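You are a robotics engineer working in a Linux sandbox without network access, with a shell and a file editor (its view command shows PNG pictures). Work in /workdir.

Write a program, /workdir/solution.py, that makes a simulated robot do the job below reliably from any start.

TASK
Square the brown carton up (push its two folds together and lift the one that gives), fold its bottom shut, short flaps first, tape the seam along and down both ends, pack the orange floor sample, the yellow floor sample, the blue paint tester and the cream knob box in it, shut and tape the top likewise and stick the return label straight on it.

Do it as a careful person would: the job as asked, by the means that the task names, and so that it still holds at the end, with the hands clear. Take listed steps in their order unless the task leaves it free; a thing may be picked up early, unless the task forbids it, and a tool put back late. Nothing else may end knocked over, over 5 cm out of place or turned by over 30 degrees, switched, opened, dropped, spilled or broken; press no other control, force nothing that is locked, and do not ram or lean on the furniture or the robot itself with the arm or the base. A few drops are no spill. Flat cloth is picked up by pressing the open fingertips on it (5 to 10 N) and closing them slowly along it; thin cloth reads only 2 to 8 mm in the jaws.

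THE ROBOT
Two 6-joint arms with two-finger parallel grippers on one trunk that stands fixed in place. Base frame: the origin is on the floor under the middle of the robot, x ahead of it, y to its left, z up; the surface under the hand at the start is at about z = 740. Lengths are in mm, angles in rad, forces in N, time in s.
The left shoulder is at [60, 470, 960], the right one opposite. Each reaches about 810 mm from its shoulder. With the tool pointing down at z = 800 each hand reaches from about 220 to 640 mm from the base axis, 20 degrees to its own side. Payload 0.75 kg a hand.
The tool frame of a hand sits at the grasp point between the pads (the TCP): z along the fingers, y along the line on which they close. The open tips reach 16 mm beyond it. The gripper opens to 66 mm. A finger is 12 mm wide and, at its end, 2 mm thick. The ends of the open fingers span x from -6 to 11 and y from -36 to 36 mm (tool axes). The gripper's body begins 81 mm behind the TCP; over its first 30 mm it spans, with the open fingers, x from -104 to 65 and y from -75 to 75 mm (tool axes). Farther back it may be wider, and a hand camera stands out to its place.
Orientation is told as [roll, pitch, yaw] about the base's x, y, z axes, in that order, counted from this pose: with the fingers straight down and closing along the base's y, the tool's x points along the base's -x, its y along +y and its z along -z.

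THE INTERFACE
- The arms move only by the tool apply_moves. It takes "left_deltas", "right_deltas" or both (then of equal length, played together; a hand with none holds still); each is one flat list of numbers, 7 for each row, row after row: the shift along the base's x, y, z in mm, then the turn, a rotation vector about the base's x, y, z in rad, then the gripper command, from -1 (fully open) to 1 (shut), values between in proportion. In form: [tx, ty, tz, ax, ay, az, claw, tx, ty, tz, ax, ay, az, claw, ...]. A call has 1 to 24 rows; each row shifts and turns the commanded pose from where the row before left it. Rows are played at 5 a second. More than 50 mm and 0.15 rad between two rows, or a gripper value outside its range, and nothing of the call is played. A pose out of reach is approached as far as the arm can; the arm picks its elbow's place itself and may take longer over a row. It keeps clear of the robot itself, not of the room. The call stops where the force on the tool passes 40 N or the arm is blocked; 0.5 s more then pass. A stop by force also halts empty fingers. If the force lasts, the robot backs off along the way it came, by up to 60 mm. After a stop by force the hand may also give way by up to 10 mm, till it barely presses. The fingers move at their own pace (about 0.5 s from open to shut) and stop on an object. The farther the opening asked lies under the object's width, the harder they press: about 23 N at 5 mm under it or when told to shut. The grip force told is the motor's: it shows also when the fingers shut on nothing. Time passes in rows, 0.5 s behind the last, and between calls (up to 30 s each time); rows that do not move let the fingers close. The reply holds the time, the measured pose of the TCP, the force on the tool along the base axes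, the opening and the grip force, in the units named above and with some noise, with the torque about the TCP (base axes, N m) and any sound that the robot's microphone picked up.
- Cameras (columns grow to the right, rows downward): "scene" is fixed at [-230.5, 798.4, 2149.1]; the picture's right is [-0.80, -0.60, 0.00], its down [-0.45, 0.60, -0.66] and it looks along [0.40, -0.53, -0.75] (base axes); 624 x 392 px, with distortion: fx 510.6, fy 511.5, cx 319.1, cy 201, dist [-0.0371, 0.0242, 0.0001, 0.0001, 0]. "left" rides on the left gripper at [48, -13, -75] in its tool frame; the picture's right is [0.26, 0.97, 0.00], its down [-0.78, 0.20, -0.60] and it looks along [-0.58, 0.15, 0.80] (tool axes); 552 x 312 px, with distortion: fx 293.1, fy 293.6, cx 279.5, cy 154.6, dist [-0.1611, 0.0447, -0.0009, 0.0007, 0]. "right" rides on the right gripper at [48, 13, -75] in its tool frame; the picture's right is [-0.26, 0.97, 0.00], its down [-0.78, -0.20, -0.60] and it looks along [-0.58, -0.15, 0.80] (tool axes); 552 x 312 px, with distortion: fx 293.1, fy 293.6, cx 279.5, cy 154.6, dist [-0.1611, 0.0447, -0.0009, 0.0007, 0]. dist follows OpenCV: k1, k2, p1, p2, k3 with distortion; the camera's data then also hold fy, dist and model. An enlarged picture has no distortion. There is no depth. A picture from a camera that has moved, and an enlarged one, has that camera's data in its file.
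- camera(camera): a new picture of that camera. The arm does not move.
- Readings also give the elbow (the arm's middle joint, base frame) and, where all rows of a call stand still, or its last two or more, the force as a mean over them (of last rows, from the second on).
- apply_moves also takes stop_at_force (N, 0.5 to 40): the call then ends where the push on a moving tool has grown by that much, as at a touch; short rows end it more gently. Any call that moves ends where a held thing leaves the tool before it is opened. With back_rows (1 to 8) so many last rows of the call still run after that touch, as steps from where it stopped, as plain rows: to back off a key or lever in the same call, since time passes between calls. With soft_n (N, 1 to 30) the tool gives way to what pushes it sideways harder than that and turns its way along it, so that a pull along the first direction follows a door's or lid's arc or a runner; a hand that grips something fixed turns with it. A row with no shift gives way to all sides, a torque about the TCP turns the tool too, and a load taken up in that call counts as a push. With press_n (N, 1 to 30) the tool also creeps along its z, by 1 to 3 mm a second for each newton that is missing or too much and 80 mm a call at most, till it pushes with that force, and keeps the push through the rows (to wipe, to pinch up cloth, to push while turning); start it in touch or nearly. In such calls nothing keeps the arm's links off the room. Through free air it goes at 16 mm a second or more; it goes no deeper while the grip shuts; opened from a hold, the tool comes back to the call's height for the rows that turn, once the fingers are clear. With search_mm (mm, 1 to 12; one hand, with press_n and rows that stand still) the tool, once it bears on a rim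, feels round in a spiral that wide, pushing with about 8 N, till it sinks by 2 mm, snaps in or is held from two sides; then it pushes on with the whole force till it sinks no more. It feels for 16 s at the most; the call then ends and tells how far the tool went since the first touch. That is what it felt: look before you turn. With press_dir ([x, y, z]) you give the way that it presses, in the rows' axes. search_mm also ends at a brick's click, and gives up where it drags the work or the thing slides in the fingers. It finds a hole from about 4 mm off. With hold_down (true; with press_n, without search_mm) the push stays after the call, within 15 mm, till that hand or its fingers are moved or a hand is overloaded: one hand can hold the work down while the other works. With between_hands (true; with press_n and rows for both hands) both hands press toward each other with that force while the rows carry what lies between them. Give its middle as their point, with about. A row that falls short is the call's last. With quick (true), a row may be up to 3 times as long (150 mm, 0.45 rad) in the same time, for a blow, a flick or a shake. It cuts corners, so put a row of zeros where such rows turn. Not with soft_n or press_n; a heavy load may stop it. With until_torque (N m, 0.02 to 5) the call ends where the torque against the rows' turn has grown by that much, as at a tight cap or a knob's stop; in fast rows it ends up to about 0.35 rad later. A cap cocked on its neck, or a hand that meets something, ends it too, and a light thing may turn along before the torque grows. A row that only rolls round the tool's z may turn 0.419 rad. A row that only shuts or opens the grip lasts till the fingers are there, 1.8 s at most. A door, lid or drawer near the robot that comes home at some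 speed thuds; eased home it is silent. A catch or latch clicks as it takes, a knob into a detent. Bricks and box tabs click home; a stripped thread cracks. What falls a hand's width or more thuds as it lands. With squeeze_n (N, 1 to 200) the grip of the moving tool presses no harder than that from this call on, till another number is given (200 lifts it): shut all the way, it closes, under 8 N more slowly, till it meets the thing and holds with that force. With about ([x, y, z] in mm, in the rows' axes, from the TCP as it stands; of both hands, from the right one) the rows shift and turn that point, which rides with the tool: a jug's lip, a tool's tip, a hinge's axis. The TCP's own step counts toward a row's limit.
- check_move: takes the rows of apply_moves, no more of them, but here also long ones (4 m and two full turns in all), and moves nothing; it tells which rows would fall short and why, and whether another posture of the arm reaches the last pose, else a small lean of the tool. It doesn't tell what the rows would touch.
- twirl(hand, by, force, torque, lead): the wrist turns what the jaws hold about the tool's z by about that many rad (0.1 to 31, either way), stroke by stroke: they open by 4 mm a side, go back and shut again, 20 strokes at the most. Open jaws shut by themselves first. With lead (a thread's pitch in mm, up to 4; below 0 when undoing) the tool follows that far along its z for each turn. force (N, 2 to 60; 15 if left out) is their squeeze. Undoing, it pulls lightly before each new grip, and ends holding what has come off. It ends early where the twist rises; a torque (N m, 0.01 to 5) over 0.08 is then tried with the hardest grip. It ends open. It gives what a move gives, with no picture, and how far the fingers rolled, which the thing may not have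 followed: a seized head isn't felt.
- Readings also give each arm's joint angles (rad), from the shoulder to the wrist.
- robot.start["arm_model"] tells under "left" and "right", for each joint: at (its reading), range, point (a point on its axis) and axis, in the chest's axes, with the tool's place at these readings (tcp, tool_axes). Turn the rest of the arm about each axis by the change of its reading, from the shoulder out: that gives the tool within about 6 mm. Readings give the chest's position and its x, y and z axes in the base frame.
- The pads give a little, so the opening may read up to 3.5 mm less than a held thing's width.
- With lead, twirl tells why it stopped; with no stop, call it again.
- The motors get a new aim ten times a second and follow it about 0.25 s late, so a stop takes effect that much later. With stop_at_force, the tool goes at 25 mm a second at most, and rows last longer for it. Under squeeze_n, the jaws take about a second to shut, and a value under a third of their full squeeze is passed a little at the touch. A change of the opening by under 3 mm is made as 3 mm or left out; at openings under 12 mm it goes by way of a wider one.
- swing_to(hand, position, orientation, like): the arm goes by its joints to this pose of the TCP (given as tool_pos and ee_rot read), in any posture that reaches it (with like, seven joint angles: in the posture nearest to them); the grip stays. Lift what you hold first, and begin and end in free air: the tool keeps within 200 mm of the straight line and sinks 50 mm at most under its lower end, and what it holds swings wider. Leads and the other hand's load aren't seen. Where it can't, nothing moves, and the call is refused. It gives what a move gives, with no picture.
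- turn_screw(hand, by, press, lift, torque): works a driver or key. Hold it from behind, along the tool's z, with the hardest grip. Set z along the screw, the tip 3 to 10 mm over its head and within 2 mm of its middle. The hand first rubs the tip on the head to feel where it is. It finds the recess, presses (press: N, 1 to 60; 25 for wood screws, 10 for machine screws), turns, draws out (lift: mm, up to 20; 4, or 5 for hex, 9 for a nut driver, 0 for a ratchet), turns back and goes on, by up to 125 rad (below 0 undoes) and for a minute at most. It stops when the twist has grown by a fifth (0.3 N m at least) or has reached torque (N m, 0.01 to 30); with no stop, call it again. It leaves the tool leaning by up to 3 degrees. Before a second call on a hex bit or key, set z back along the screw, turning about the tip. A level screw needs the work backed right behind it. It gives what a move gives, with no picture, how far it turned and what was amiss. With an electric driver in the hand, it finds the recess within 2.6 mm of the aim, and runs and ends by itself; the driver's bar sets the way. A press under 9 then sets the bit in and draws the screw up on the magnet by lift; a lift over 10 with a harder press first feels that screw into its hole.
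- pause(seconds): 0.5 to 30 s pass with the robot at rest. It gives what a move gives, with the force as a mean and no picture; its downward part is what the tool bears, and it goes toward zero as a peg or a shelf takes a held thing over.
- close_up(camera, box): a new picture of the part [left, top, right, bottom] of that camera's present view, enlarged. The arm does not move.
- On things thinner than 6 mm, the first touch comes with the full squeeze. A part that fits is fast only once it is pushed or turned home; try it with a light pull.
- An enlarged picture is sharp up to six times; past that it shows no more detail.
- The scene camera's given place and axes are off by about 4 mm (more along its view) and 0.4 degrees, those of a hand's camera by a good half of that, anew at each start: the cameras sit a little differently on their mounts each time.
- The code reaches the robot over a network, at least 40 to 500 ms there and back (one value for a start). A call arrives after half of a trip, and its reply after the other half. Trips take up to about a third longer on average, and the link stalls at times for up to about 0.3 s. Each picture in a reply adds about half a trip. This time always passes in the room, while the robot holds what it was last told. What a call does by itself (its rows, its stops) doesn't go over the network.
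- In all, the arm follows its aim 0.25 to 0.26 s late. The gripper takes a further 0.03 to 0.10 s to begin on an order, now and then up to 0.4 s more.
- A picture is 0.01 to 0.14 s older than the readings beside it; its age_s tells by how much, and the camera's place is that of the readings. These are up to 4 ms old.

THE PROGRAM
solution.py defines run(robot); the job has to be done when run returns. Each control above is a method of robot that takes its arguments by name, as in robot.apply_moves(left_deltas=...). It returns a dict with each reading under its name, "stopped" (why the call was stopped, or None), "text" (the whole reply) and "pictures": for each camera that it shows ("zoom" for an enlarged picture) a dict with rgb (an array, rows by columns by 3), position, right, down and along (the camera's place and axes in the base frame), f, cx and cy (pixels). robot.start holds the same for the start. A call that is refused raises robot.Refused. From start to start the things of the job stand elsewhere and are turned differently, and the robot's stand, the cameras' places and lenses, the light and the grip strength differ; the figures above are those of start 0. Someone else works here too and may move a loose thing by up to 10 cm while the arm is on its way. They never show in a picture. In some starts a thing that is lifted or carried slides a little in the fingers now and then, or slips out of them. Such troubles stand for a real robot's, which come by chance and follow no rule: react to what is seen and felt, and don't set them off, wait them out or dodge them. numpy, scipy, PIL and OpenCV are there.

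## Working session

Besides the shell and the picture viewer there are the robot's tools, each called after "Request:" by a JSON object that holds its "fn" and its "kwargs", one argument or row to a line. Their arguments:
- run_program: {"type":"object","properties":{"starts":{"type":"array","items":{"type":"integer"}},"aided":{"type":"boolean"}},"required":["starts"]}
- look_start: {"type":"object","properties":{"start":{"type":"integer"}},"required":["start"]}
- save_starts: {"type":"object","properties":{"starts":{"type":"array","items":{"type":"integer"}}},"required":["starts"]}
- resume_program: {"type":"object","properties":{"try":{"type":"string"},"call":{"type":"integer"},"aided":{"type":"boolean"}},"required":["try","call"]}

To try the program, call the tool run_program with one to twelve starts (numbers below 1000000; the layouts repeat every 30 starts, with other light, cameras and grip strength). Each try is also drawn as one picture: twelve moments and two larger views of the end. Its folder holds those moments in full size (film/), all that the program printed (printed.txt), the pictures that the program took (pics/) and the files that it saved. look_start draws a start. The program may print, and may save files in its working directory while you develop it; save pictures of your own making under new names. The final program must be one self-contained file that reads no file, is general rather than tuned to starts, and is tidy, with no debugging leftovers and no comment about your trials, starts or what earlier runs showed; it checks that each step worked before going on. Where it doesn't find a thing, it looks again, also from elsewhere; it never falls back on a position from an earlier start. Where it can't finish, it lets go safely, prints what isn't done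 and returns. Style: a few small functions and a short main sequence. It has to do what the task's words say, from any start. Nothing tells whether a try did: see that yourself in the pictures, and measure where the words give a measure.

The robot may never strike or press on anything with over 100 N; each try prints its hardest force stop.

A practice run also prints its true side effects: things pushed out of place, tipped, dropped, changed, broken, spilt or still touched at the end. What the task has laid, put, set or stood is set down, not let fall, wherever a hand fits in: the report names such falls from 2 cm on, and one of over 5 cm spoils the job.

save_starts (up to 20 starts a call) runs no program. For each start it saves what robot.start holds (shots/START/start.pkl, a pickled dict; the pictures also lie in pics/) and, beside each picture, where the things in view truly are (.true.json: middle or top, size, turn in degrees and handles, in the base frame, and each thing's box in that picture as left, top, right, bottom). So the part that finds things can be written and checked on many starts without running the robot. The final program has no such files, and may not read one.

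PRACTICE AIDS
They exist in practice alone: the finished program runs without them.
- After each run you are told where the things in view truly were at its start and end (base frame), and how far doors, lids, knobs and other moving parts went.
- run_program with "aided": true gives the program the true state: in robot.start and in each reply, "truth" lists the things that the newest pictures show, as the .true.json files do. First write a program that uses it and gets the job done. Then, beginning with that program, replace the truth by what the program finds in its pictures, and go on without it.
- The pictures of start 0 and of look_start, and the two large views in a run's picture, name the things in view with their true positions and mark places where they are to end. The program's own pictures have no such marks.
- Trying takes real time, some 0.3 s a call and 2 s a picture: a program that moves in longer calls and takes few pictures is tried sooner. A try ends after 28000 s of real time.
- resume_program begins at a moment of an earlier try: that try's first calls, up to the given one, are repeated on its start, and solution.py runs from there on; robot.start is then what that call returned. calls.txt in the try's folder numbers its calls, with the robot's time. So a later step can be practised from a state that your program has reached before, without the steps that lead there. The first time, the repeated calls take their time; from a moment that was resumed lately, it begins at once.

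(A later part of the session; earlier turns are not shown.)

Request:
{"fn": "run_program", "kwargs": {
  "starts": [0,1,3,4,6,7,8,10],
  "aided": true
}}

```text
start 0: the program ran to its end; ended at 1933 s after 812 calls; force stops 0; side effects: none; picture: runs/096_start0/film.png
truly, at the start (base frame, mm): brown carton middle [374.0, -108.0, 742.0], turned -79.0 degrees; orange floor sample middle [319.0, 172.0, 750.0], turned -78.0 degrees; brown carton inside top [330.0, -116.0, 823.0], turned -79.0 degrees; yellow floor sample middle [456.0, 93.0, 750.0], turned 50.0 degrees; blue paint tester middle [627.0, -150.0, 760.0], turned -89.0 degrees; cream knob box middle [635.0, 178.0, 759.0], turned 91.0 degrees; return label middle [678.0, -328.0, 815.0], turned -93.0 degrees; brown carton back wall middle [404.0, -265.0, 751.0], turned to 178.0 degrees (shut 90.0, open 0.0); brown carton back bottom flap middle [315.0, -282.0, 751.0], turned to 0.0 degrees (shut 90.0, open 0.0); brown carton front bottom flap middle [284.0, -125.0, 742.0], turned to 0.0 degrees (shut 90.0, open 0.0); brown carton back top flap middle [494.0, -247.0, 751.0], turned to 0.0 degrees (shut 90.0, open 0.0); brown carton left wall middle [368.0, -78.0, 748.0], turned to 2.0 degrees (shut 90.0, open 0.0); brown carton left bottom flap middle [282.0, -95.0, 748.0], turned to 0.0 degrees (shut 90.0, open 0.0); brown carton front top flap middle [464.0, -90.0, 742.0], turned to 0.0 degrees (shut 90.0, open 0.0); brown carton left top flap middle [454.0, -61.0, 748.0], turned to 0.0 degrees (shut 90.0, open 0.0); red tape gun middle [541.0, -489.0, 769.0], turned -7.0 degrees
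truly, at the end (base frame, mm): brown carton middle [451.0, -38.0, 792.0], turned -50.0 degrees; return label middle [678.0, -328.0, 815.0], turned -93.0 degrees; brown carton back top flap middle [356.0, -117.0, 843.0], turned to 90.4 degrees (shut 90.0, open 0.0); brown carton right top flap middle [434.0, -145.0, 834.0], turned to 96.9 degrees (shut 90.0, open 0.0); brown carton back wall middle [325.0, -143.0, 792.0], turned to 89.7 degrees (shut 90.0, open 0.0); brown carton right wall middle [460.0, -176.0, 792.0], turned to 90.3 degrees (shut 90.0, open 0.0); red tape gun middle [534.0, -498.0, 769.0], turned -19.0 degrees; brown carton front top flap middle [420.0, -64.0, 843.0], turned to 90.7 degrees (shut 90.0, open 0.0); brown carton left top flap middle [342.0, -36.0, 835.0], turned to 95.7 degrees (shut 90.0, open 0.0)
truly, parts that move: brown carton back wall turns from 90 (shut) to 0 (open) degrees: 178 at the start, 45 to 178 on the way, 89.7 at the end; brown carton back bottom flap turns from 90 (shut) to 0 (open) degrees: 0 at the start, -77.7 to 90.7 on the way, 90 at the end; brown carton front bottom flap turns from 90 (shut) to 0 (open) degrees: 0 at the start, -0.1 to 90.7 on the way, 90 at the end; brown carton back top flap turns from 90 (shut) to 0 (open) degrees: 0 at the start, -2.8 to 90.7 on the way, 90.4 at the end; brown carton left wall turns from 90 (shut) to 0 (open) degrees: 2 at the start, 2 to 135 on the way, 90.3 at the end; brown carton left bottom flap turns from 90 (shut) to 0 (open) degrees: 0 at the start, -11.7 to 167 on the way, 89.7 at the end; brown carton front top flap turns from 90 (shut) to 0 (open) degrees: 0 at the start, -0.1 to 90.7 on the way, 90.7 at the end; brown carton left top flap turns from 90 (shut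) to 0 (open) degrees: 0 at the start, -12.2 to 166.8 on the way, 95.7 at the end
STOP in shut and tape the top shut and tape: it did not take

start 1: the program ran to its end; ended at 1043 s after 433 calls; force stops 0; side effects: none; picture: runs/096_start1/film.png
truly, at the start (base frame, mm): brown carton middle [428.0, -30.0, 742.0], turned -90.0 degrees; orange floor sample middle [305.0, 145.0, 750.0], turned 135.0 degrees; brown carton inside top [383.0, -30.0, 823.0], turned -90.0 degrees; yellow floor sample middle [416.0, 175.0, 750.0], turned -92.0 degrees; blue paint tester middle [616.0, -33.0, 760.0], turned -165.0 degrees; cream knob box middle [618.0, 197.0, 759.0], turned 0.0 degrees; return label middle [648.0, -300.0, 815.0], turned -90.0 degrees; brown carton left bottom flap middle [341.0, 0.0, 748.0], turned to 0.0 degrees (shut 90.0, open 0.0); brown carton left wall middle [428.0, 0.0, 748.0], turned to 2.0 degrees (shut 90.0, open 0.0); brown carton back bottom flap middle [337.0, -190.0, 751.0], turned to 0.0 degrees (shut 90.0, open 0.0); brown carton front bottom flap middle [337.0, -30.0, 742.0], turned to 0.0 degrees (shut 90.0, open 0.0); brown carton back wall middle [428.0, -190.0, 751.0], turned to 178.0 degrees (shut 90.0, open 0.0); brown carton left top flap middle [515.0, 0.0, 748.0], turned to 0.0 degrees (shut 90.0, open 0.0); brown carton back top flap middle [519.0, -190.0, 751.0], turned to 0.0 degrees (shut 90.0, open 0.0); brown carton front top flap middle [519.0, -30.0, 742.0], turned to 0.0 degrees (shut 90.0, open 0.0); red tape gun middle [452.0, -418.0, 769.0], turned 5.0 degrees
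truly, at the end (base frame, mm): brown carton middle [329.0, -144.0, 871.0], turned -42.0 degrees; orange floor sample middle [628.0, 364.0, 750.0], turned 180.0 degrees; brown carton inside top [384.0, -83.0, 916.0], turned -42.0 degrees; yellow floor sample middle [490.0, 365.0, 750.0], turned 179.0 degrees; blue paint tester middle [445.0, 276.0, 760.0], turned -170.0 degrees; cream knob box middle [348.0, 366.0, 759.0], turned -1.0 degrees; return label middle [648.0, -300.0, 815.0], turned -90.0 degrees; brown carton front bottom flap middle [356.0, -114.0, 925.0], turned to 86.6 degrees (shut 90.0, open 0.0); brown carton right bottom flap middle [438.0, -131.0, 915.0], turned to 94.8 degrees (shut 90.0, open 0.0); red tape gun middle [445.0, -414.0, 769.0], turned 15.0 degrees; brown carton right wall middle [468.0, -158.0, 871.0], turned to 89.3 degrees (shut 90.0, open 0.0); brown carton front top flap middle [329.0, -144.0, 780.0], turned to 0.1 degrees (shut 90.0, open 0.0); brown carton back bottom flap middle [412.0, -53.0, 922.0], turned to 90.4 degrees (shut 90.0, open 0.0); brown carton left bottom flap middle [331.0, -36.0, 915.0], turned to 95.2 degrees (shut 90.0, open 0.0); brown carton right top flap middle [468.0, -158.0, 784.0], turned to 0.3 degrees (shut 90.0, open 0.0); brown carton left wall middle [301.0, -9.0, 871.0], turned to 89.3 degrees (shut 90.0, open 0.0)
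truly, parts that move: brown carton left bottom flap turns from 90 (shut) to 0 (open) degrees: 0 at the start, -12.8 to 167 on the way, 95.2 at the end; brown carton left wall turns from 90 (shut) to 0 (open) degrees: 2 at the start, 2 to 135 on the way, 89.3 at the end; brown carton back bottom flap turns from 90 (shut) to 0 (open) degrees: 0 at the start, -78.7 to 90.7 on the way, 90.4 at the end; brown carton front bottom flap turns from 90 (shut) to 0 (open) degrees: 0 at the start, -0.1 to 90.6 on the way, 86.6 at the end; brown carton back wall turns from 90 (shut) to 0 (open) degrees: 178 at the start, 45 to 178 on the way, 90.7 at the end; brown carton left top flap turns from 90 (shut) to 0 (open) degrees: 0 at the start, -0.2 to 0 on the way, -0.1 at the end; brown carton back top flap turns from 90 (shut) to 0 (open) degrees: 0 at the start, -0.1 to 3 on the way, 0.9 at the end; brown carton front top flap turns from 90 (shut) to 0 (open) degrees: 0 at the start, -1.4 to 1.4 on the way, 0.1 at the end
STOP in shut and tape the bottom the carton is not as expected

start 3: the program ran to its end; ended at 1716 s after 708 calls; force stops 0; side effects: none; picture: runs/096_start3/film.png
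truly, at the start (base frame, mm): brown carton middle [469.0, -87.0, 742.0], turned -67.0 degrees; orange floor sample middle [403.0, 109.0, 750.0], turned -27.0 degrees; brown carton inside top [428.0, -104.0, 823.0], turned -67.0 degrees; yellow floor sample middle [548.0, 209.0, 750.0], turned -1.0 degrees; blue paint tester middle [675.0, -162.0, 760.0], turned 14.0 degrees; cream knob box middle [613.0, 107.0, 759.0], turned -115.0 degrees; return label middle [725.0, -348.0, 815.0], turned -83.0 degrees; brown carton back bottom flap middle [447.0, -270.0, 751.0], turned to 0.0 degrees (shut 90.0, open 0.0); brown carton front bottom flap middle [385.0, -122.0, 742.0], turned to 0.0 degrees (shut 90.0, open 0.0); brown carton left bottom flap middle [377.0, -93.0, 748.0], turned to 0.0 degrees (shut 90.0, open 0.0); brown carton back wall middle [531.0, -234.0, 751.0], turned to 178.0 degrees (shut 90.0, open 0.0); brown carton left wall middle [457.0, -59.0, 748.0], turned to 2.0 degrees (shut 90.0, open 0.0); brown carton left top flap middle [538.0, -25.0, 748.0], turned to 0.0 degrees (shut 90.0, open 0.0); brown carton back top flap middle [616.0, -198.0, 751.0], turned to 0.0 degrees (shut 90.0, open 0.0); brown carton front top flap middle [553.0, -51.0, 742.0], turned to 0.0 degrees (shut 90.0, open 0.0); red tape gun middle [503.0, -452.0, 769.0], turned 28.0 degrees
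truly, at the end (base frame, mm): brown carton middle [439.0, -2.0, 792.0], turned -30.0 degrees; return label middle [725.0, -348.0, 815.0], turned -83.0 degrees; brown carton back top flap middle [378.0, -109.0, 843.0], turned to 90.5 degrees (shut 90.0, open 0.0); brown carton back wall middle [358.0, -145.0, 792.0], turned to 90.5 degrees (shut 90.0, open 0.0); red tape gun middle [498.0, -460.0, 769.0], turned 27.0 degrees; brown carton right top flap middle [460.0, -109.0, 835.0], turned to 95.9 degrees (shut 90.0, open 0.0); brown carton left top flap middle [337.0, -38.0, 837.0], turned to 93.7 degrees (shut 90.0, open 0.0); brown carton right wall middle [495.0, -129.0, 792.0], turned to 89.5 degrees (shut 90.0, open 0.0)
truly, parts that move: brown carton back bottom flap turns from 90 (shut) to 0 (open) degrees: 0 at the start, -77 to 90.8 on the way, 90 at the end; brown carton front bottom flap turns from 90 (shut) to 0 (open) degrees: 0 at the start, -0.1 to 90.7 on the way, 90 at the end; brown carton left bottom flap turns from 90 (shut) to 0 (open) degrees: 0 at the start, -12.7 to 167.6 on the way, 89.7 at the end; brown carton back wall turns from 90 (shut) to 0 (open) degrees: 178 at the start, 45 to 178 on the way, 90.5 at the end; brown carton left wall turns from 90 (shut) to 0 (open) degrees: 2 at the start, 2 to 135 on the way, 89.5 at the end; brown carton left top flap turns from 90 (shut) to 0 (open) degrees: 0 at the start, -12.8 to 165.4 on the way, 93.7 at the end; brown carton back top flap turns from 90 (shut) to 0 (open) degrees: 0 at the start, -4.5 to 90.6 on the way, 90.5 at the end; brown carton front top flap turns from 90 (shut) to 0 (open) degrees: 0 at the start, -2 to 90.6 on the way, 90.4 at the end
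STOP in shut and tape the top the carton is not as expected

start 4: the program ran to its end; ended at 1512 s after 715 calls; force stops 1, the hardest at 40 N; side effects: none; picture: runs/096_start4/film.png
truly, at the start (base frame, mm): brown carton middle [430.0, 92.0, 742.0], turned -79.0 degrees; orange floor sample middle [364.0, 264.0, 750.0], turned 164.0 degrees; brown carton inside top [386.0, 84.0, 823.0], turned -79.0 degrees; yellow floor sample middle [512.0, 346.0, 750.0], turned 107.0 degrees; blue paint tester middle [651.0, 128.0, 760.0], turned -68.0 degrees; cream knob box middle [634.0, 258.0, 759.0], turned -137.0 degrees; return label middle [718.0, -260.0, 815.0], turned -86.0 degrees; brown carton back bottom flap middle [370.0, -82.0, 751.0], turned to 0.0 degrees (shut 90.0, open 0.0); brown carton back wall middle [460.0, -65.0, 751.0], turned to 178.0 degrees (shut 90.0, open 0.0); brown carton front bottom flap middle [340.0, 75.0, 742.0], turned to 0.0 degrees (shut 90.0, open 0.0); brown carton left bottom flap middle [339.0, 105.0, 748.0], turned to 0.0 degrees (shut 90.0, open 0.0); brown carton left wall middle [425.0, 121.0, 748.0], turned to 2.0 degrees (shut 90.0, open 0.0); brown carton back top flap middle [549.0, -49.0, 751.0], turned to 0.0 degrees (shut 90.0, open 0.0); brown carton left top flap middle [511.0, 137.0, 748.0], turned to 0.0 degrees (shut 90.0, open 0.0); brown carton front top flap middle [520.0, 109.0, 742.0], turned to 0.0 degrees (shut 90.0, open 0.0); red tape gun middle [431.0, -336.0, 769.0], turned 8.0 degrees
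truly, at the end (base frame, mm): brown carton middle [475.0, 27.0, 792.0], turned -73.0 degrees; return label middle [356.0, -3.0, 845.0], turned 15.0 degrees; red tape gun middle [425.0, -337.0, 769.0], turned 9.0 degrees; brown carton left wall middle [363.0, 113.0, 792.0], turned to 92.0 degrees (shut 90.0, open 0.0); brown carton left top flap middle [374.0, 74.0, 836.0], turned to 94.4 degrees (shut 90.0, open 0.0); brown carton right top flap middle [418.0, -62.0, 836.0], turned to 93.8 degrees (shut 90.0, open 0.0); brown carton right wall middle [428.0, -101.0, 792.0], turned to 92.0 degrees (shut 90.0, open 0.0)
truly, parts that move: brown carton back bottom flap turns from 90 (shut) to 0 (open) degrees: 0 at the start, -84.3 to 90.5 on the way, 90 at the end; brown carton back wall turns from 90 (shut) to 0 (open) degrees: 178 at the start, 45 to 178 on the way, 88 at the end; brown carton front bottom flap turns from 90 (shut) to 0 (open) degrees: 0 at the start, -0.1 to 90.4 on the way, 90 at the end; brown carton left bottom flap turns from 90 (shut) to 0 (open) degrees: 0 at the start, -13.1 to 167 on the way, 89.7 at the end; brown carton left wall turns from 90 (shut) to 0 (open) degrees: 2 at the start, 2 to 135 on the way, 92 at the end; brown carton back top flap turns from 90 (shut) to 0 (open) degrees: 0 at the start, -4.5 to 90.4 on the way, 90.4 at the end; brown carton left top flap turns from 90 (shut) to 0 (open) degrees: 0 at the start, -12.6 to 166.7 on the way, 94.4 at the end; brown carton front top flap turns from 90 (shut) to 0 (open) degrees: 0 at the start, -1.7 to 90.4 on the way, 90.3 at the end
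done

start 6: the program ran to its end; ended at 1542 s after 730 calls; force stops 0; side effects: none; picture: runs/096_start6/film.png
truly, at the start (base frame, mm): brown carton middle [445.0, -122.0, 742.0], turned -93.0 degrees; orange floor sample middle [324.0, 214.0, 750.0], turned -110.0 degrees; brown carton inside top [401.0, -120.0, 823.0], turned -93.0 degrees; yellow floor sample middle [434.0, 134.0, 750.0], turned -94.0 degrees; blue paint tester middle [529.0, 230.0, 760.0], turned 75.0 degrees; cream knob box middle [634.0, -151.0, 759.0], turned 39.0 degrees; return label middle [695.0, -368.0, 815.0], turned -97.0 degrees; brown carton left bottom flap middle [359.0, -87.0, 748.0], turned to 0.0 degrees (shut 90.0, open 0.0); brown carton left wall middle [447.0, -92.0, 748.0], turned to 2.0 degrees (shut 90.0, open 0.0); brown carton front bottom flap middle [354.0, -117.0, 742.0], turned to 0.0 degrees (shut 90.0, open 0.0); brown carton left top flap middle [534.0, -96.0, 748.0], turned to 0.0 degrees (shut 90.0, open 0.0); brown carton front top flap middle [536.0, -127.0, 742.0], turned to 0.0 degrees (shut 90.0, open 0.0); red tape gun middle [471.0, -503.0, 769.0], turned 19.0 degrees
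truly, at the end (base frame, mm): brown carton middle [423.0, 69.0, 792.0], turned -24.0 degrees; return label middle [695.0, -368.0, 815.0], turned -97.0 degrees; red tape gun middle [462.0, -510.0, 769.0], turned 17.0 degrees; brown carton back wall middle [352.0, -79.0, 792.0], turned to 88.1 degrees (shut 90.0, open 0.0); brown carton back top flap middle [369.0, -41.0, 843.0], turned to 90.3 degrees (shut 90.0, open 0.0); brown carton left top flap middle [322.0, 23.0, 837.0], turned to 93.4 degrees (shut 90.0, open 0.0); brown carton front top flap middle [407.0, 32.0, 843.0], turned to 90.3 degrees (shut 90.0, open 0.0)
truly, parts that move: brown carton left bottom flap turns from 90 (shut) to 0 (open) degrees: 0 at the start, -14.2 to 167.3 on the way, 89.7 at the end; brown carton left wall turns from 90 (shut) to 0 (open) degrees: 2 at the start, 2 to 135 on the way, 91.9 at the end; brown carton front bottom flap turns from 90 (shut) to 0 (open) degrees: 0 at the start, -0.1 to 90.4 on the way, 90 at the end; brown carton left top flap turns from 90 (shut) to 0 (open) degrees: 0 at the start, -13.8 to 166 on the way, 93.4 at the end; brown carton front top flap turns from 90 (shut) to 0 (open) degrees: 0 at the start, -1.1 to 90.4 on the way, 90.3 at the end; brown carton right bottom flap turns from 90 (shut) to 0 (open) degrees: -0 at the start, -8.8 to 167.1 on the way, 89.7 at the end; brown carton back bottom flap turns from 90 (shut) to 0 (open) degrees: 0 at the start, -75.9 to 90.5 on the way, 90 at the end; brown carton right wall turns from 90 (shut) to 0 (open) degrees: 2 at the start, 2 to 135 on the way, 91.9 at the end
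STOP in shut and tape the top shut and tape: a move was stopped (stopped in row 1 (right hand): the arm was blocked (hand on something outside); the commanded pose is now the measured one)

start 7: the program ran to its end; ended at 1659 s after 733 calls; force stops 0; side effects: none; picture: runs/096_start7/film.png
truly, at the start (base frame, mm): brown carton middle [422.0, 41.0, 742.0], turned -103.0 degrees; orange floor sample middle [401.0, 266.0, 750.0], turned 153.0 degrees; brown carton inside top [378.0, 51.0, 823.0], turned -103.0 degrees; yellow floor sample middle [620.0, 181.0, 750.0], turned 36.0 degrees; cream knob box middle [611.0, -181.0, 759.0], turned -8.0 degrees; return label middle [697.0, -331.0, 815.0], turned -89.0 degrees; brown carton left bottom flap middle [343.0, 90.0, 748.0], turned to 0.0 degrees (shut 90.0, open 0.0); brown carton left wall middle [428.0, 70.0, 748.0], turned to 2.0 degrees (shut 90.0, open 0.0); brown carton front bottom flap middle [333.0, 62.0, 742.0], turned to 0.0 degrees (shut 90.0, open 0.0); brown carton left top flap middle [514.0, 50.0, 748.0], turned to 0.0 degrees (shut 90.0, open 0.0); brown carton front top flap middle [510.0, 20.0, 742.0], turned to 0.0 degrees (shut 90.0, open 0.0); red tape gun middle [436.0, -469.0, 769.0], turned 1.0 degrees; brown carton back bottom flap middle [296.0, -94.0, 751.0], turned to 0.0 degrees (shut 90.0, open 0.0); brown carton back wall middle [385.0, -115.0, 751.0], turned to 178.0 degrees (shut 90.0, open 0.0); brown carton back top flap middle [474.0, -136.0, 751.0], turned to 0.0 degrees (shut 90.0, open 0.0)
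truly, at the end (base frame, mm): brown carton middle [422.0, 11.0, 792.0], turned -14.0 degrees; return label middle [697.0, -331.0, 815.0], turned -89.0 degrees; red tape gun middle [430.0, -473.0, 769.0], turned 5.0 degrees; brown carton back top flap middle [391.0, -108.0, 843.0], turned to 89.7 degrees (shut 90.0, open 0.0); brown carton back wall middle [382.0, -147.0, 792.0], turned to 89.7 degrees (shut 90.0, open 0.0); brown carton left top flap middle [332.0, -51.0, 837.0], turned to 93.5 degrees (shut 90.0, open 0.0); brown carton right top flap middle [471.0, -85.0, 837.0], turned to 92.6 degrees (shut 90.0, open 0.0)
truly, parts that move: brown carton left bottom flap turns from 90 (shut) to 0 (open) degrees: 0 at the start, -14.3 to 167.2 on the way, 89.7 at the end; brown carton left wall turns from 90 (shut) to 0 (open) degrees: 2 at the start, 2 to 135 on the way, 90.3 at the end; brown carton front bottom flap turns from 90 (shut) to 0 (open) degrees: 0 at the start, -0.1 to 90.6 on the way, 90 at the end; brown carton left top flap turns from 90 (shut) to 0 (open) degrees: 0 at the start, -12.8 to 166.4 on the way, 93.5 at the end; brown carton front top flap turns from 90 (shut) to 0 (open) degrees: 0 at the start, -1.3 to 90.5 on the way, 89.7 at the end; brown carton back bottom flap turns from 90 (shut) to 0 (open) degrees: 0 at the start, -84.6 to 90.7 on the way, 90 at the end; brown carton back wall turns from 90 (shut) to 0 (open) degrees: 178 at the start, 45 to 178 on the way, 89.7 at the end; brown carton back top flap turns from 90 (shut) to 0 (open) degrees: 0 at the start, -5.2 to 90.5 on the way, 89.7 at the end
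STOP in shut and tape the top the carton is not as expected

start 8: the program ran to its end; ended at 1486 s after 712 calls; force stops 0; side effects: none; picture: runs/096_start8/film.png
truly, at the start (base frame, mm): brown carton middle [389.0, -96.0, 742.0], turned -91.0 degrees; orange floor sample middle [596.0, 168.0, 750.0], turned -157.0 degrees; brown carton inside top [344.0, -95.0, 823.0], turned -91.0 degrees; yellow floor sample middle [458.0, 96.0, 750.0], turned -106.0 degrees; blue paint tester middle [619.0, -120.0, 760.0], turned -15.0 degrees; cream knob box middle [597.0, 37.0, 759.0], turned 54.0 degrees; return label middle [664.0, -390.0, 815.0], turned -90.0 degrees; brown carton back wall middle [387.0, -256.0, 751.0], turned to 178.0 degrees (shut 90.0, open 0.0); brown carton back bottom flap middle [296.0, -254.0, 751.0], turned to 0.0 degrees (shut 90.0, open 0.0); brown carton back top flap middle [478.0, -257.0, 751.0], turned to 0.0 degrees (shut 90.0, open 0.0); brown carton left wall middle [389.0, -66.0, 748.0], turned to 2.0 degrees (shut 90.0, open 0.0); brown carton front bottom flap middle [298.0, -94.0, 742.0], turned to 0.0 degrees (shut 90.0, open 0.0); brown carton left bottom flap middle [302.0, -64.0, 748.0], turned to 0.0 degrees (shut 90.0, open 0.0); brown carton front top flap middle [480.0, -97.0, 742.0], turned to 0.0 degrees (shut 90.0, open 0.0); brown carton left top flap middle [477.0, -67.0, 748.0], turned to 0.0 degrees (shut 90.0, open 0.0); red tape gun middle [435.0, -489.0, 769.0], turned 5.0 degrees
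truly, at the end (base frame, mm): brown carton middle [479.0, 29.0, 792.0], turned -73.0 degrees; return label middle [362.0, -1.0, 845.0], turned 16.0 degrees; red tape gun middle [433.0, -492.0, 769.0], turned 3.0 degrees; brown carton left wall middle [367.0, 113.0, 792.0], turned to 91.6 degrees (shut 90.0, open 0.0); brown carton left top flap middle [378.0, 74.0, 836.0], turned to 94.5 degrees (shut 90.0, open 0.0); brown carton right top flap middle [423.0, -61.0, 838.0], turned to 92.0 degrees (shut 90.0, open 0.0); brown carton right wall middle [434.0, -100.0, 792.0], turned to 91.6 degrees (shut 90.0, open 0.0)
truly, parts that move: brown carton back wall turns from 90 (shut) to 0 (open) degrees: 178 at the start, 45 to 178 on the way, 88.4 at the end; brown carton back bottom flap turns from 90 (shut) to 0 (open) degrees: 0 at the start, -86.3 to 90.5 on the way, 90 at the end; brown carton back top flap turns from 90 (shut) to 0 (open) degrees: 0 at the start, -4.8 to 90.5 on the way, 90.4 at the end; brown carton left wall turns from 90 (shut) to 0 (open) degrees: 2 at the start, 2 to 135 on the way, 91.6 at the end; brown carton front bottom flap turns from 90 (shut) to 0 (open) degrees: 0 at the start, -0.1 to 90.5 on the way, 90 at the end; brown carton left bottom flap turns from 90 (shut) to 0 (open) degrees: 0 at the start, -13.1 to 167.6 on the way, 89.7 at the end; brown carton front top flap turns from 90 (shut) to 0 (open) degrees: 0 at the start, 0 to 90.4 on the way, 90.3 at the end; brown carton left top flap turns from 90 (shut) to 0 (open) degrees: 0 at the start, -12.4 to 166.8 on the way, 94.5 at the end
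done

start 10: the program ran to its end; ended at 1717 s after 777 calls; force stops 0; side effects: none; picture: runs/096_start10/film.png
truly, at the start (base frame, mm): brown carton middle [417.0, -7.0, 742.0], turned -89.0 degrees; orange floor sample middle [363.0, 224.0, 750.0], turned 74.0 degrees; brown carton inside top [372.0, -8.0, 823.0], turned -89.0 degrees; yellow floor sample middle [515.0, 245.0, 750.0], turned 118.0 degrees; blue paint tester middle [682.0, -153.0, 760.0], turned 103.0 degrees; cream knob box middle [650.0, 290.0, 759.0], turned -74.0 degrees; return label middle [710.0, -297.0, 815.0], turned -85.0 degrees; brown carton left wall middle [416.0, 23.0, 748.0], turned to 2.0 degrees (shut 90.0, open 0.0); brown carton left bottom flap middle [329.0, 21.0, 748.0], turned to 0.0 degrees (shut 90.0, open 0.0); brown carton left top flap middle [504.0, 24.0, 748.0], turned to 0.0 degrees (shut 90.0, open 0.0); brown carton front bottom flap middle [326.0, -9.0, 742.0], turned to 0.0 degrees (shut 90.0, open 0.0); brown carton front top flap middle [508.0, -6.0, 742.0], turned to 0.0 degrees (shut 90.0, open 0.0); brown carton back wall middle [419.0, -167.0, 751.0], turned to 178.0 degrees (shut 90.0, open 0.0); brown carton back bottom flap middle [328.0, -169.0, 751.0], turned to 0.0 degrees (shut 90.0, open 0.0); red tape gun middle [508.0, -455.0, 769.0], turned 0.0 degrees
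truly, at the end (base frame, mm): brown carton middle [456.0, -35.0, 792.0], turned -49.0 degrees; return label middle [710.0, -297.0, 815.0], turned -85.0 degrees; brown carton back top flap middle [359.0, -110.0, 843.0], turned to 90.2 degrees (shut 90.0, open 0.0); red tape gun middle [488.0, -448.0, 769.0], turned 13.0 degrees; brown carton right top flap middle [439.0, -139.0, 838.0], turned to 91.4 degrees (shut 90.0, open 0.0); brown carton back wall middle [328.0, -137.0, 792.0], turned to 87.8 degrees (shut 90.0, open 0.0); brown carton right wall middle [465.0, -171.0, 792.0], turned to 92.2 degrees (shut 90.0, open 0.0); brown carton front top flap middle [425.0, -62.0, 843.0], turned to 90.3 degrees (shut 90.0, open 0.0); brown carton left top flap middle [344.0, -33.0, 837.0], turned to 93.4 degrees (shut 90.0, open 0.0)
truly, parts that move: brown carton left wall turns from 90 (shut) to 0 (open) degrees: 2 at the start, 2 to 135 on the way, 92.2 at the end; brown carton left bottom flap turns from 90 (shut) to 0 (open) degrees: 0 at the start, -13.4 to 167.2 on the way, 89.8 at the end; brown carton left top flap turns from 90 (shut) to 0 (open) degrees: 0 at the start, -12.5 to 166.3 on the way, 93.4 at the end; brown carton front bottom flap turns from 90 (shut) to 0 (open) degrees: 0 at the start, -0.8 to 90.4 on the way, 90 at the end; brown carton front top flap turns from 90 (shut) to 0 (open) degrees: 0 at the start, -1.6 to 90.4 on the way, 90.3 at the end; brown carton back wall turns from 90 (shut) to 0 (open) degrees: 178 at the start, 45 to 178 on the way, 87.8 at the end; brown carton back bottom flap turns from 90 (shut) to 0 (open) degrees: 0 at the start, -77.9 to 90.5 on the way, 90 at the end; brown carton right wall turns from 90 (shut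) to 0 (open) degrees: 2 at the start, 2 to 135 on the way, 92.2 at the end
STOP in shut and tape the top shut and tape: it did not take
```

```bash
cd /workdir; cat src/4_arms.py src/5_survey.py
```

```text
# ---------------------------------------------------------------- the arms

TIP = np.array([2, 0, 16.0])


class Arm:
    """One soft arm: what it reads, how far its joints read amiss, where it is meant to be, what it holds."""

    def __init__(self, hand, start):
        self.hand, self.side, self.reading = hand, SIDE[hand], start
        self.offset = np.zeros(6)
        self.mount = inverse(self.told()) @ View(start["pictures"][hand]).pose
        self.opening, self.contact = OPEN, TIP
        self.load, self.grasp = None, np.eye(4)
        self.outline = Outline(self.solids(self.joints()), 20)
        self.resume()

    def told(self):
        rotation = Rotation.from_euler("xyz", self.reading[self.hand + "_ee_rot"]).as_matrix()
        return pose_of(self.reading[self.hand + "_tool_pos"], rotation) @ turn("y", 180)

    def joints(self):
        q = np.degrees(self.reading[self.hand + "_joint angles"])[[0, 1, 3, 4, 5, 6]]
        return q * [-self.side, 1, 1, -self.side, 1, -self.side] + self.offset

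    def correction(self, q, offset):
        """What turns a pose as read at these joint readings into the true one."""
        return links(self.hand, q + offset)[2] @ inverse(links(self.hand, q)[2])

    def pose(self):
        return self.correction(self.joints() - self.offset, self.offset) @ self.told()

    def set_offset(self, offset):
        q = posture(self.hand, self.goal)
        self.goal, self.offset = links(self.hand, q - self.offset + offset)[2], offset

    def width(self):
        return self.reading[self.hand + "_gripper_width"]

    def held(self):
        """The solids of its load, in the tool's frame."""
        return inverse(self.grasp) @ self.load.boxes if self.load else np.zeros((0, 4, 4))

    def solids(self, q, opening=None):
        return arm_solids(self.hand, q, hand_solids(self.hand, self.opening if opening is None else opening))

    def resume(self):
        """Takes the present pose for the goal, as the robot does after a stop."""
        self.goal, self.command = self.pose(), self.told()
        self.lead, self.force = np.zeros(6), np.zeros(3)

    def make_up(self):
        """Lets the next rows make up for what the hand is off its goal."""
        goal, here = (posture(self.hand, pose, self.joints()) for pose in (self.goal, self.pose()))
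        self.lead = np.clip(self.lead + 4 * (goal - here), -FRICTION_LAG, FRICTION_LAG)
        self.command = stepped(self.command, step_between(self.goal, self.pose()))

    def rows(self, poses, forces):
        """Rows for a path, each joint led by its friction lag and by its give under the loads."""
        q, rows, self.trail = posture(self.hand, self.goal, self.joints()), [], []
        for pose, force in zip(poses, forces):
            before, q = q, posture(self.hand, pose, q)
            self.lead = np.clip(self.lead + 4 * (q - before), -FRICTION_LAG, FRICTION_LAG)
            give = deflection(self.hand, q, force, self.contact)
            if self.load:
                give += deflection(self.hand, q, [0, 0, self.load.weight], self.held()[:, :3, 3].mean(0))
            aim = np.clip(q - self.offset + self.lead + give, JOINT_LOW, JOINT_HIGH)
            row = step_between(self.command, links(self.hand, aim)[2])
            row /= max(1, np.linalg.norm(row[:3]) / 49, np.linalg.norm(row[3:]) / 0.148)
            rows += [*row, 1 - 2 * self.opening / OPEN]
            self.command, self.goal, self.force = stepped(self.command, row), pose, force
            self.trail.append((self.command, pose))
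        return [float(value) for value in rows]

    def clearance(self, postures, obstacles, opening=None):
        """At each posture, the least gap between the obstacles and the arm with what it holds."""
        gripper = hand_solids(self.hand, opening or max(self.opening, self.width()))
        load = samples(self.held(), 20) if self.load and not opening else np.zeros((0, 3))
        result = []
        for q in postures:
            points = np.r_[self.outline.on(arm_solids(self.hand, q, gripper))[0], apply(links(self.hand, q)[2], load)]
            rough = gaps(points[::8], obstacles).min(1)
            result.append(gaps(points, obstacles[rough < rough.min() + 60]).min())
        return np.array(result)


def rest_pose(arm):
    return tip_at([300, 400 * arm.side, 1060], lean(0, 20))


class Cell:
    """The robot and what is known of the things before it."""

    def __init__(self, robot):
        self.robot, self.reply = robot, robot.start
        self.arms = self.left, self.right = [Arm(hand, robot.start) for hand in HANDS]
        self.carton, self.things, self.unexplored, self.reserved = Carton(), [], [BENCH], WORK_AREA
        self.label, self.gun, *self.goods = make_things()
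        self.droop = self.gun_width = 0
        self.wall = min(-610, corners(self.right.solids(self.right.joints()))[:, 1].min() - 40)
        self.scene, self.errors = View(robot.start["pictures"]["scene"]), np.zeros((5, 6))

    def solids(self, but=()):
        """Of the things that lie on the bench."""
        but = [*but, self.left.load, self.right.load]
        return np.array([solid for thing in self.things if thing not in but for solid in thing.solids()]).reshape(-1, 4, 4)

    def fixtures(self, but=()):
        return np.array([FURNITURE[1], block([-200, self.wall - 100, 500], [950, self.wall, 1800]),
                         *self.unexplored, *self.solids(but)])

    def obstacles(self, arm, but=()):
        other = self.right if arm is self.left else self.left
        return np.array([FURNITURE[0], *self.fixtures(but), *other.solids(other.joints()), *other.pose() @ other.held()])

    def take(self, reply):
        self.reply = self.left.reading = self.right.reading = reply

    def move(self, paths, step=30.0, free=True, wait=0, push=None, **options):
        """Takes each arm through its poses. `free` says that they end touching nothing firm; `push` gives for
        an arm the force that it exerts at each pose, or at all of them. Tells whether a sought touch came."""
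        forces = {arm: np.broadcast_to((push or {}).get(arm, arm.force), (len(paths[arm]), 3)) for arm in paths}
        poses, pushes = {arm: [arm.goal] for arm in paths}, {arm: [arm.force] for arm in paths}
        for i, targets in enumerate(zip(*paths.values())):
            steps = {arm: step_between(poses[arm][-1], target) for arm, target in zip(paths, targets)}
            count = 1 + int(max(max(np.linalg.norm(s[:3]) / step, np.linalg.norm(s[3:]) / 0.11,
                                    np.linalg.norm(forces[arm][i] - pushes[arm][-1]) / 2.5) for arm, s in steps.items()))
            for arm in paths:
                poses[arm] += [stepped(poses[arm][-1], steps[arm] * (k + 1) / count) for k in range(count)]
                pushes[arm] += list(np.linspace(pushes[arm][-1], forces[arm][i], count + 1)[1:])
        for arm in paths:
            poses[arm], pushes[arm] = (rows[arm][1:] + rows[arm][-1:] * wait for rows in (poses, pushes))
        if self.play(poses, pushes, options):
            return True
        for arm in paths if free else ():
            arm.make_up()
        return False

    def play(self, poses, pushes, options):
        """Plays a row for each pose, and goes on where a row fell a little short. Tells whether a sought touch came."""
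        done = 0
        while done < max(map(len, poses.values())):
            deltas = {arm.hand + "_deltas": arm.rows(poses[arm][done:done + 24], pushes[arm][done:done + 24]) for arm in poses}
            try:
                self.take(self.robot.apply_moves(**deltas, **options))
            except self.robot.Refused as refusal:
                self.reply = {**self.reply, "stopped": str(refusal)}
            row, short = min(re.findall(r"\(row (\d+): [^\n]*?short by ([\d.]+) mm", self.reply["text"]), default=(24, 0))
            if self.reply["stopped"] or float(short) > 20:
                for arm in poses:
                    arm.resume()
                if self.reply["stopped"] and "stop_at_force" in options:
                    return True
                raise Trouble(f"a move was stopped ({self.reply['stopped'] or 'out of reach'})")
            for arm in poses if short else ():
                arm.command, arm.goal = arm.trail[int(row) - 1]
                arm.make_up()
            done += int(row)
        return False

    def go(self, arm, *poses, push=None, **options):
        return self.move({arm: list(poses)}, push=None if push is None else {arm: push}, **options)

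    def settle(self, poses, step=30.0):
        """Takes arms to poses in free air and corrects until the readings agree."""
        for _ in range(3):
            self.move({arm: [pose] for arm, pose in poses.items()}, step=step)
            if max(np.linalg.norm((arm.pose() - pose)[:3, 3]) for arm, pose in poses.items()) < 1.5:
                break

    def grip(self, openings, **options):
        for arm, opening in openings.items():
            arm.opening = opening
        self.move({arm: [arm.goal] for arm in openings}, wait=3, free=False, **options)

    def room(self, arm, poses, but=(), opening=None):
        """The least of the gaps (mm) and of the joints' rooms (half degrees) at these poses."""
        postures = [posture(arm.hand, pose) for pose in poses]
        joints = 2 * min(map(joint_room, postures))
        return joints if joints < 0 else min(joints, arm.clearance(postures, self.fixtures(but), opening).min())

    def routes(self, arm, pose, but=()):
        """Ways by the joints to a pose, the most direct first, each with the mm by which it comes too near anything."""
        obstacles, ends = self.obstacles(arm, but), (arm.goal, pose)
        rooms = arm.clearance([posture(arm.hand, end) for end in ends], obstacles)
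        for via in ([], [rest_pose(arm)]):
            for lifts in (0, 0), (0, 80), (80, 0), (80, 80), (0, 180), (180, 0), (180, 180), (280, 280):
                first, last = (shift(z=0.7 * lift) @ end @ shift(z=-0.3 * lift) for lift, end in zip(lifts, ends))
                stops = ([posture(arm.hand, stop, arm.joints()) for stop in (arm.goal, first)]
                         + [posture(arm.hand, stop) for stop in (*via, last, pose)])
                way = [q for a, b in zip(stops, stops[1:])
                       for q in np.linspace(a, b, int(np.ceil(np.abs(b - a) / [3, 3, 4, 6, 5, 6]).max()) + 1)[1:]]
                path = np.array([*(links(arm.hand, q)[2] for q in way), pose])
                need = np.min([np.minimum(room - 3 + 0.15 * np.linalg.norm((path - end)[:, :3, 3], axis=1), 25)
                               for room, end in zip(rooms, ends)], 0)
                if all(np.abs(q - np.clip(q, JOINT_LOW, JOINT_HIGH)).max() < 8 and q[2] > CRANK + 1 for q in stops[2 - bool(lifts[0]):]):
                    yield path, np.max(need[:-1] - arm.clearance(way, obstacles), initial=0)

    def travel(self, arm, pose, but=(), step=36.0):
        best, lack = None, 12
        for path, short in self.routes(arm, pose, but):
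            if short < lack:
                best, lack = path, short
            if lack == 0:
                break
        if best is None:
            raise Trouble(f"the {arm.hand} hand has no free way")
        self.go(arm, *best, step=step)

    def view(self, picture, arm=None):
        """A picture of the scene camera, or of the one on an arm, with its true pose."""
        blockers = np.concatenate([one.solids(one.joints(), one.width())[:12 if one is arm else None] for one in self.arms])
        view = View(picture)
        view.arm, view.joints = arm, arm and arm.joints() - arm.offset
        view.pose = self.camera_pose(view, self.errors)
        view.blockers = inverse(view.pose) @ blockers
        return view

    def camera_pose(self, view, errors):
        """`errors` holds in five rows each arm's joint offsets, each hand camera's error and the scene camera's."""
        if view.arm is None:
            return self.scene.pose @ nudge(errors[4]) @ inverse(self.scene.pose) @ view.told
        k = self.arms.index(view.arm)
        return view.arm.correction(view.joints, errors[k]) @ view.told @ nudge(errors[2 + k])

    def hand_view(self, arm):
        return self.view(self.robot.camera(camera=arm.hand)["pictures"][arm.hand], arm)

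    def scene_view(self, points):
        """An enlarged picture of the part of the scene that holds these points."""
        pixels = np.clip(self.scene.project(points), 0, self.scene.size - 1)
        box = [*np.maximum(pixels.min(0) - 12, 0), *np.minimum(pixels.max(0) + 12, self.scene.size)]
        return self.view(self.robot.close_up(camera="scene", box=[int(edge) for edge in box])["pictures"]["zoom"])

    def viewpoints(self, arm, target, distance, steepness=0.55, side=(0, 0, 1)):
        """Free poses, the easiest first, from which the hand's camera sees a point past the fingers, from one side."""
        sight = arm.mount[:3, :3] @ [0, -0.15, 0.99]
        attitudes = [lean(*angles) for angles in grid(range(-180, 180, 30), (0, 25, 50, 75), range(-135, 181, 45))]
        poses = [shift(*target) @ attitude @ shift(*-arm.mount[:3, 3] - distance * sight)
                 for attitude in attitudes if attitude[:3, :3] @ sight @ side < -steepness]
        easy, obstacles = posture(arm.hand, rest_pose(arm)), self.obstacles(arm)
        options = [(posture(arm.hand, pose), pose) for pose in poses if 200 < pose[0, 3] < 620]
        for q, pose in sorted(options, key=lambda option: np.abs((option[0] - easy) * [2, 1, 1, 1, 1, 0.5]).sum()):
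            if joint_room(q) > 10 and arm.clearance([q], obstacles) > 45:
                yield pose


# ---------------------------------------------------------------- finding the things

def rest(cell):
    """Takes both hands out of the way; the left one may have to wait for the right one."""
    with suppress(Trouble):
        cell.travel(cell.left, rest_pose(cell.left))
    for arm in reversed(cell.arms):
        cell.travel(arm, rest_pose(arm))


def step_aside(cell, points):
    """Parks the arms where they hide the fewest of these points from the scene camera."""
    for arm in cell.arms:
        poses = [tip_at([260, y * arm.side, z], lean(0, tilt))
                 for y, z, tilt in grid((380, 470, 600), (900, 1000, 1100), (10, 40, 70))]
        options = [(hidden(points, cell.scene.pose[:3, 3], arm.solids(q), 10).sum(), k)
                   for k, q in enumerate(posture(arm.hand, pose) for pose in poses)
                   if joint_room(q) > 8 and arm.clearance([q], cell.obstacles(arm)) > 30]
        cell.travel(arm, poses[min(options)[1]])


def find_flat_carton(cell):
    """Searches the whole bench, with the scene camera or else with the hands' cameras; gives the view used."""
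    carton = cell.carton
    step_aside(cell, grid(range(280, 600, 40), range(-280, 200, 40), [TABLE]))
    for arm in (None, *cell.arms):
        if arm:
            cell.travel(arm, next(cell.viewpoints(arm, [430, 0, TABLE], 420, 0.8)))
        view = cell.hand_view(arm) if arm else cell.scene_view(corners(BENCH[None]))
        carton.values[:3] = 430, -60, 10
        carton.values = sweep([view], carton, Outline(carton.solids(), 25), 200, span(90, 4), 10, ())
        if locate([view], carton, 15, 6) > (0.6 if arm else 0.75):
            return
    raise Trouble("the flat carton was not found")


def varied_views(cell, arm, count):
    """Pictures of the flat carton from postures that differ as much as they can."""
    target = apply(cell.carton.pose(), [0, 40 * arm.side, 0])
    poses = list(cell.viewpoints(arm, target, 340))
    postures, chosen = np.array([posture(arm.hand, pose) for pose in poses]), [0]
    for _ in range(count - 1):
        chosen.append((np.abs(postures[:, None] - postures[chosen]) @ [2, 2, 2, 1, 1, 0.5]).min(1).argmax())
    views = []
    for k in sorted(chosen, key=lambda k: postures[k, 3] + 0.3 * postures[k, 5]):
        cell.travel(arm, poses[k])
        views.append(cell.hand_view(arm))
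    cell.travel(arm, rest_pose(arm))
    return views


def calibrate(cell, views, things):
    """Finds the joints' offsets and the cameras' errors with which all views agree on the things."""
    shapes = [thing.shape(thing.values[3:]) for thing in things]
    starts = np.cumsum([0] + [len(shape) for shape in shapes])

    def model(values):
        solids = [on_table(*place) @ shape for place, shape in zip(values[30:].reshape(-1, 3), shapes)]
        return [cell.camera_pose(view, values[:30].reshape(5, 6)) for view in views], np.concatenate(solids)

    prior = np.r_[np.zeros(30), np.ravel([thing.values[:3] for thing in things])]
    spread = np.array(2 * [1, 0.6, 0.6, 2.5, 2.5, 2.5] + 2 * [1.8, 1.8, 4, 0.25, 0.25, 0.25]
                      + [4, 4, 8, 0.4, 0.4, 0.4] + len(things) * [30, 30, 5])
    values = np.r_[cell.errors.ravel(), prior[30:]]
    solids = model(values)[1]
    outline = Outline(solids, 8, {start + k: thing.rounds[k] for start, thing in zip(starts, things) for k in thing.rounds})
    matches = [view.match(outline.on(solids), solids, 4) for view in views]
    for tolerance in (30, 10, 3, 1) if not cell.errors.any() else ():
        values = solve(views, matches, outline, model, values, prior, spread, tolerance)
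    values, fit = refine(views, outline, model, values, prior, spread, (5, 4, 3, 2, 1.5))
    cell.errors = values[:30].reshape(5, 6)
    for arm, offset in zip(cell.arms, cell.errors):
        arm.set_offset(offset)
    for thing, place in zip(things, values[30:].reshape(-1, 3)):
        thing.values[:3] = place
    return fit


def candidates(views, thing, others):
    """The few places on the bench where the views show most of a thing's colour, and little of it around."""
    xs, ys, mark = np.arange(250, 800, 7), np.arange(-620, 480, 7), thing.boxes[0]
    share = coloured(views, thing.colour, grid(xs, ys, [TABLE + mark[2, 3] + mark[2, 2]]), others)
    near, wide = (cv2.GaussianBlur(share.reshape(len(xs), -1), (0, 0), mark[1, 1] / k) for k in (10, 3.5))
    score = near - wide
    peaks = np.argwhere((score == cv2.dilate(score, np.ones((9, 9)))) & (score > 0.06))
    return [(xs[i], ys[j]) for i, j in sorted(peaks, key=lambda peak: -score[tuple(peak)])[:4]]


def likeness(views, thing, reach, turning, others):
    """Fits a thing to the three views that show it best, and tells how well its edges and its colour agree."""
    def top():
        return apply(thing.solids()[0], grid(span(0.7, 0.35), span(0.7, 0.35), [1]))

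    points = np.r_[top(), corners(thing.solids())]
    views = sorted(views, key=lambda view: -view.shows(points, others).mean()**3 * view.scale(points[0]))[:3]
    fit = locate(views, thing, reach, turning, others=others, step=4)
    return fit * min(1, 2.5 * coloured(views, thing.colour, top(), others).mean())


def find(views, thing, carton, others):
    """Looks for a thing all over the bench; tells whether it is there."""
    best = 0.7, thing.values, thing.base
    for x, y in candidates(views, thing, others):
        thing.values, thing.base = np.array([x, y, 0.0]), shift(z=TABLE + 9 * carton.covers([[x, y, 0]]))
        fit = likeness(views, thing, 20, thing.turning, others)
        best = max(best, (fit, thing.values, thing.base), key=lambda entry: entry[0])
    fit, thing.values, thing.base = best
    return fit > 0.7


def look(cell, arm, target, distance, attempt=0, side=None):
    """A picture of a point, from above or from a side; each further attempt takes it from elsewhere."""
    arm.opening = arm.opening if arm.load else OPEN
    options = cell.viewpoints(arm, target, distance, *() if side is None else (0.88, side))
    poses = list(islice(options, 12 * attempt + 1))
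    if not poses:
        raise Trouble("there is nowhere to look from")
    cell.travel(arm, poses[-1])
    return cell.hand_view(arm)


def search(cell, thing, arms, views=()):
    """Finds a thing anywhere on the bench, with more and more pictures of where it was last seen and of the rest."""
    views, others, known = list(views), cell.solids([thing]), thing in cell.things
    spots = [thing.values[:2]] * known + [(430, 270), (450, -400), (640, 150), (640, -200), (400, 0)]
    for attempt, (x, y) in enumerate([*spots, *spots]):
        if views and (find(views, thing, cell.carton, others) or known and attempt == 1 and is_there(cell, thing, views, 0.85, 110)):
            return views
        arm = min(arms, key=lambda arm: -y * arm.side)
        if y * arm.side > -60:
            with suppress(Trouble):
                views.append(look(cell, arm, [x, y, TABLE + 20], 340, attempt // len(spots)))
    raise Trouble(f"the {thing.name} was not found")


def is_there(cell, thing, views, least, reach=12):
    """Fits a thing to views of the place where it was last seen; it keeps its values if it is not there."""
    expected = thing.values
    others = cell.solids([other for other in cell.things if other.name == thing.name])
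    there = locate(views, thing, reach, min(thing.turning, 8 + reach), others=others, step=4) > least
    thing.values = thing.values if there else expected
    return there


def survey(cell):
    """Calibrates arms and cameras on the flat carton, then finds everything else."""
    carton = cell.carton
    for _ in range(3):
        find_flat_carton(cell)
        views = [cell.scene_view(corners(BENCH[None]))]
        pictures = [view for arm in cell.arms for view in varied_views(cell, arm, 7)]
        views += [view for view in pictures if align(view, carton.solids()) > 0.6]
        if len(views) > 11 and calibrate(cell, views, [carton]) > 0.85:
            break
        cell.errors[:] = 0
    else:
        raise Trouble("the cameras could not be calibrated")
    views += [look(cell, arm, [x, y * arm.side, TABLE], 380) for arm in cell.arms for x, y in ((640, 180), (450, 340))]
    cell.things = [carton]
    for thing in (cell.label, cell.gun, *cell.goods):
        views = search(cell, thing, cell.arms, views)
        cell.things.append(thing)
    cell.wall, cell.unexplored = min(cell.wall, cell.gun.values[1] - 180), []
    calibrate(cell, views, cell.things)


def watch_carton(cell, arms, joints, reach=30, turning=12):
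    """Fits the carton, with these ranges of its joints, to fresh pictures; tells whether it fits them."""
    carton, views = cell.carton, [cell.hand_view(arm) for arm in cell.arms if arm not in arms]
    expected = carton.values
    for attempt in range(2):
        middle = apply(carton.pose(), [0, 0, carton.height(expected[3]) + 40 * bool(carton.pitch)])
        views += [look(cell, arm, middle, 420, attempt) for arm in arms]
        if attempt:
            views.append(cell.scene_view(corners(carton.solids())))
        if locate(views, carton, reach * (1 + 2 * attempt), turning * (1 + attempt), joints, cell.solids([carton])) > 0.75:
            return True
        carton.values = expected
    return False
```

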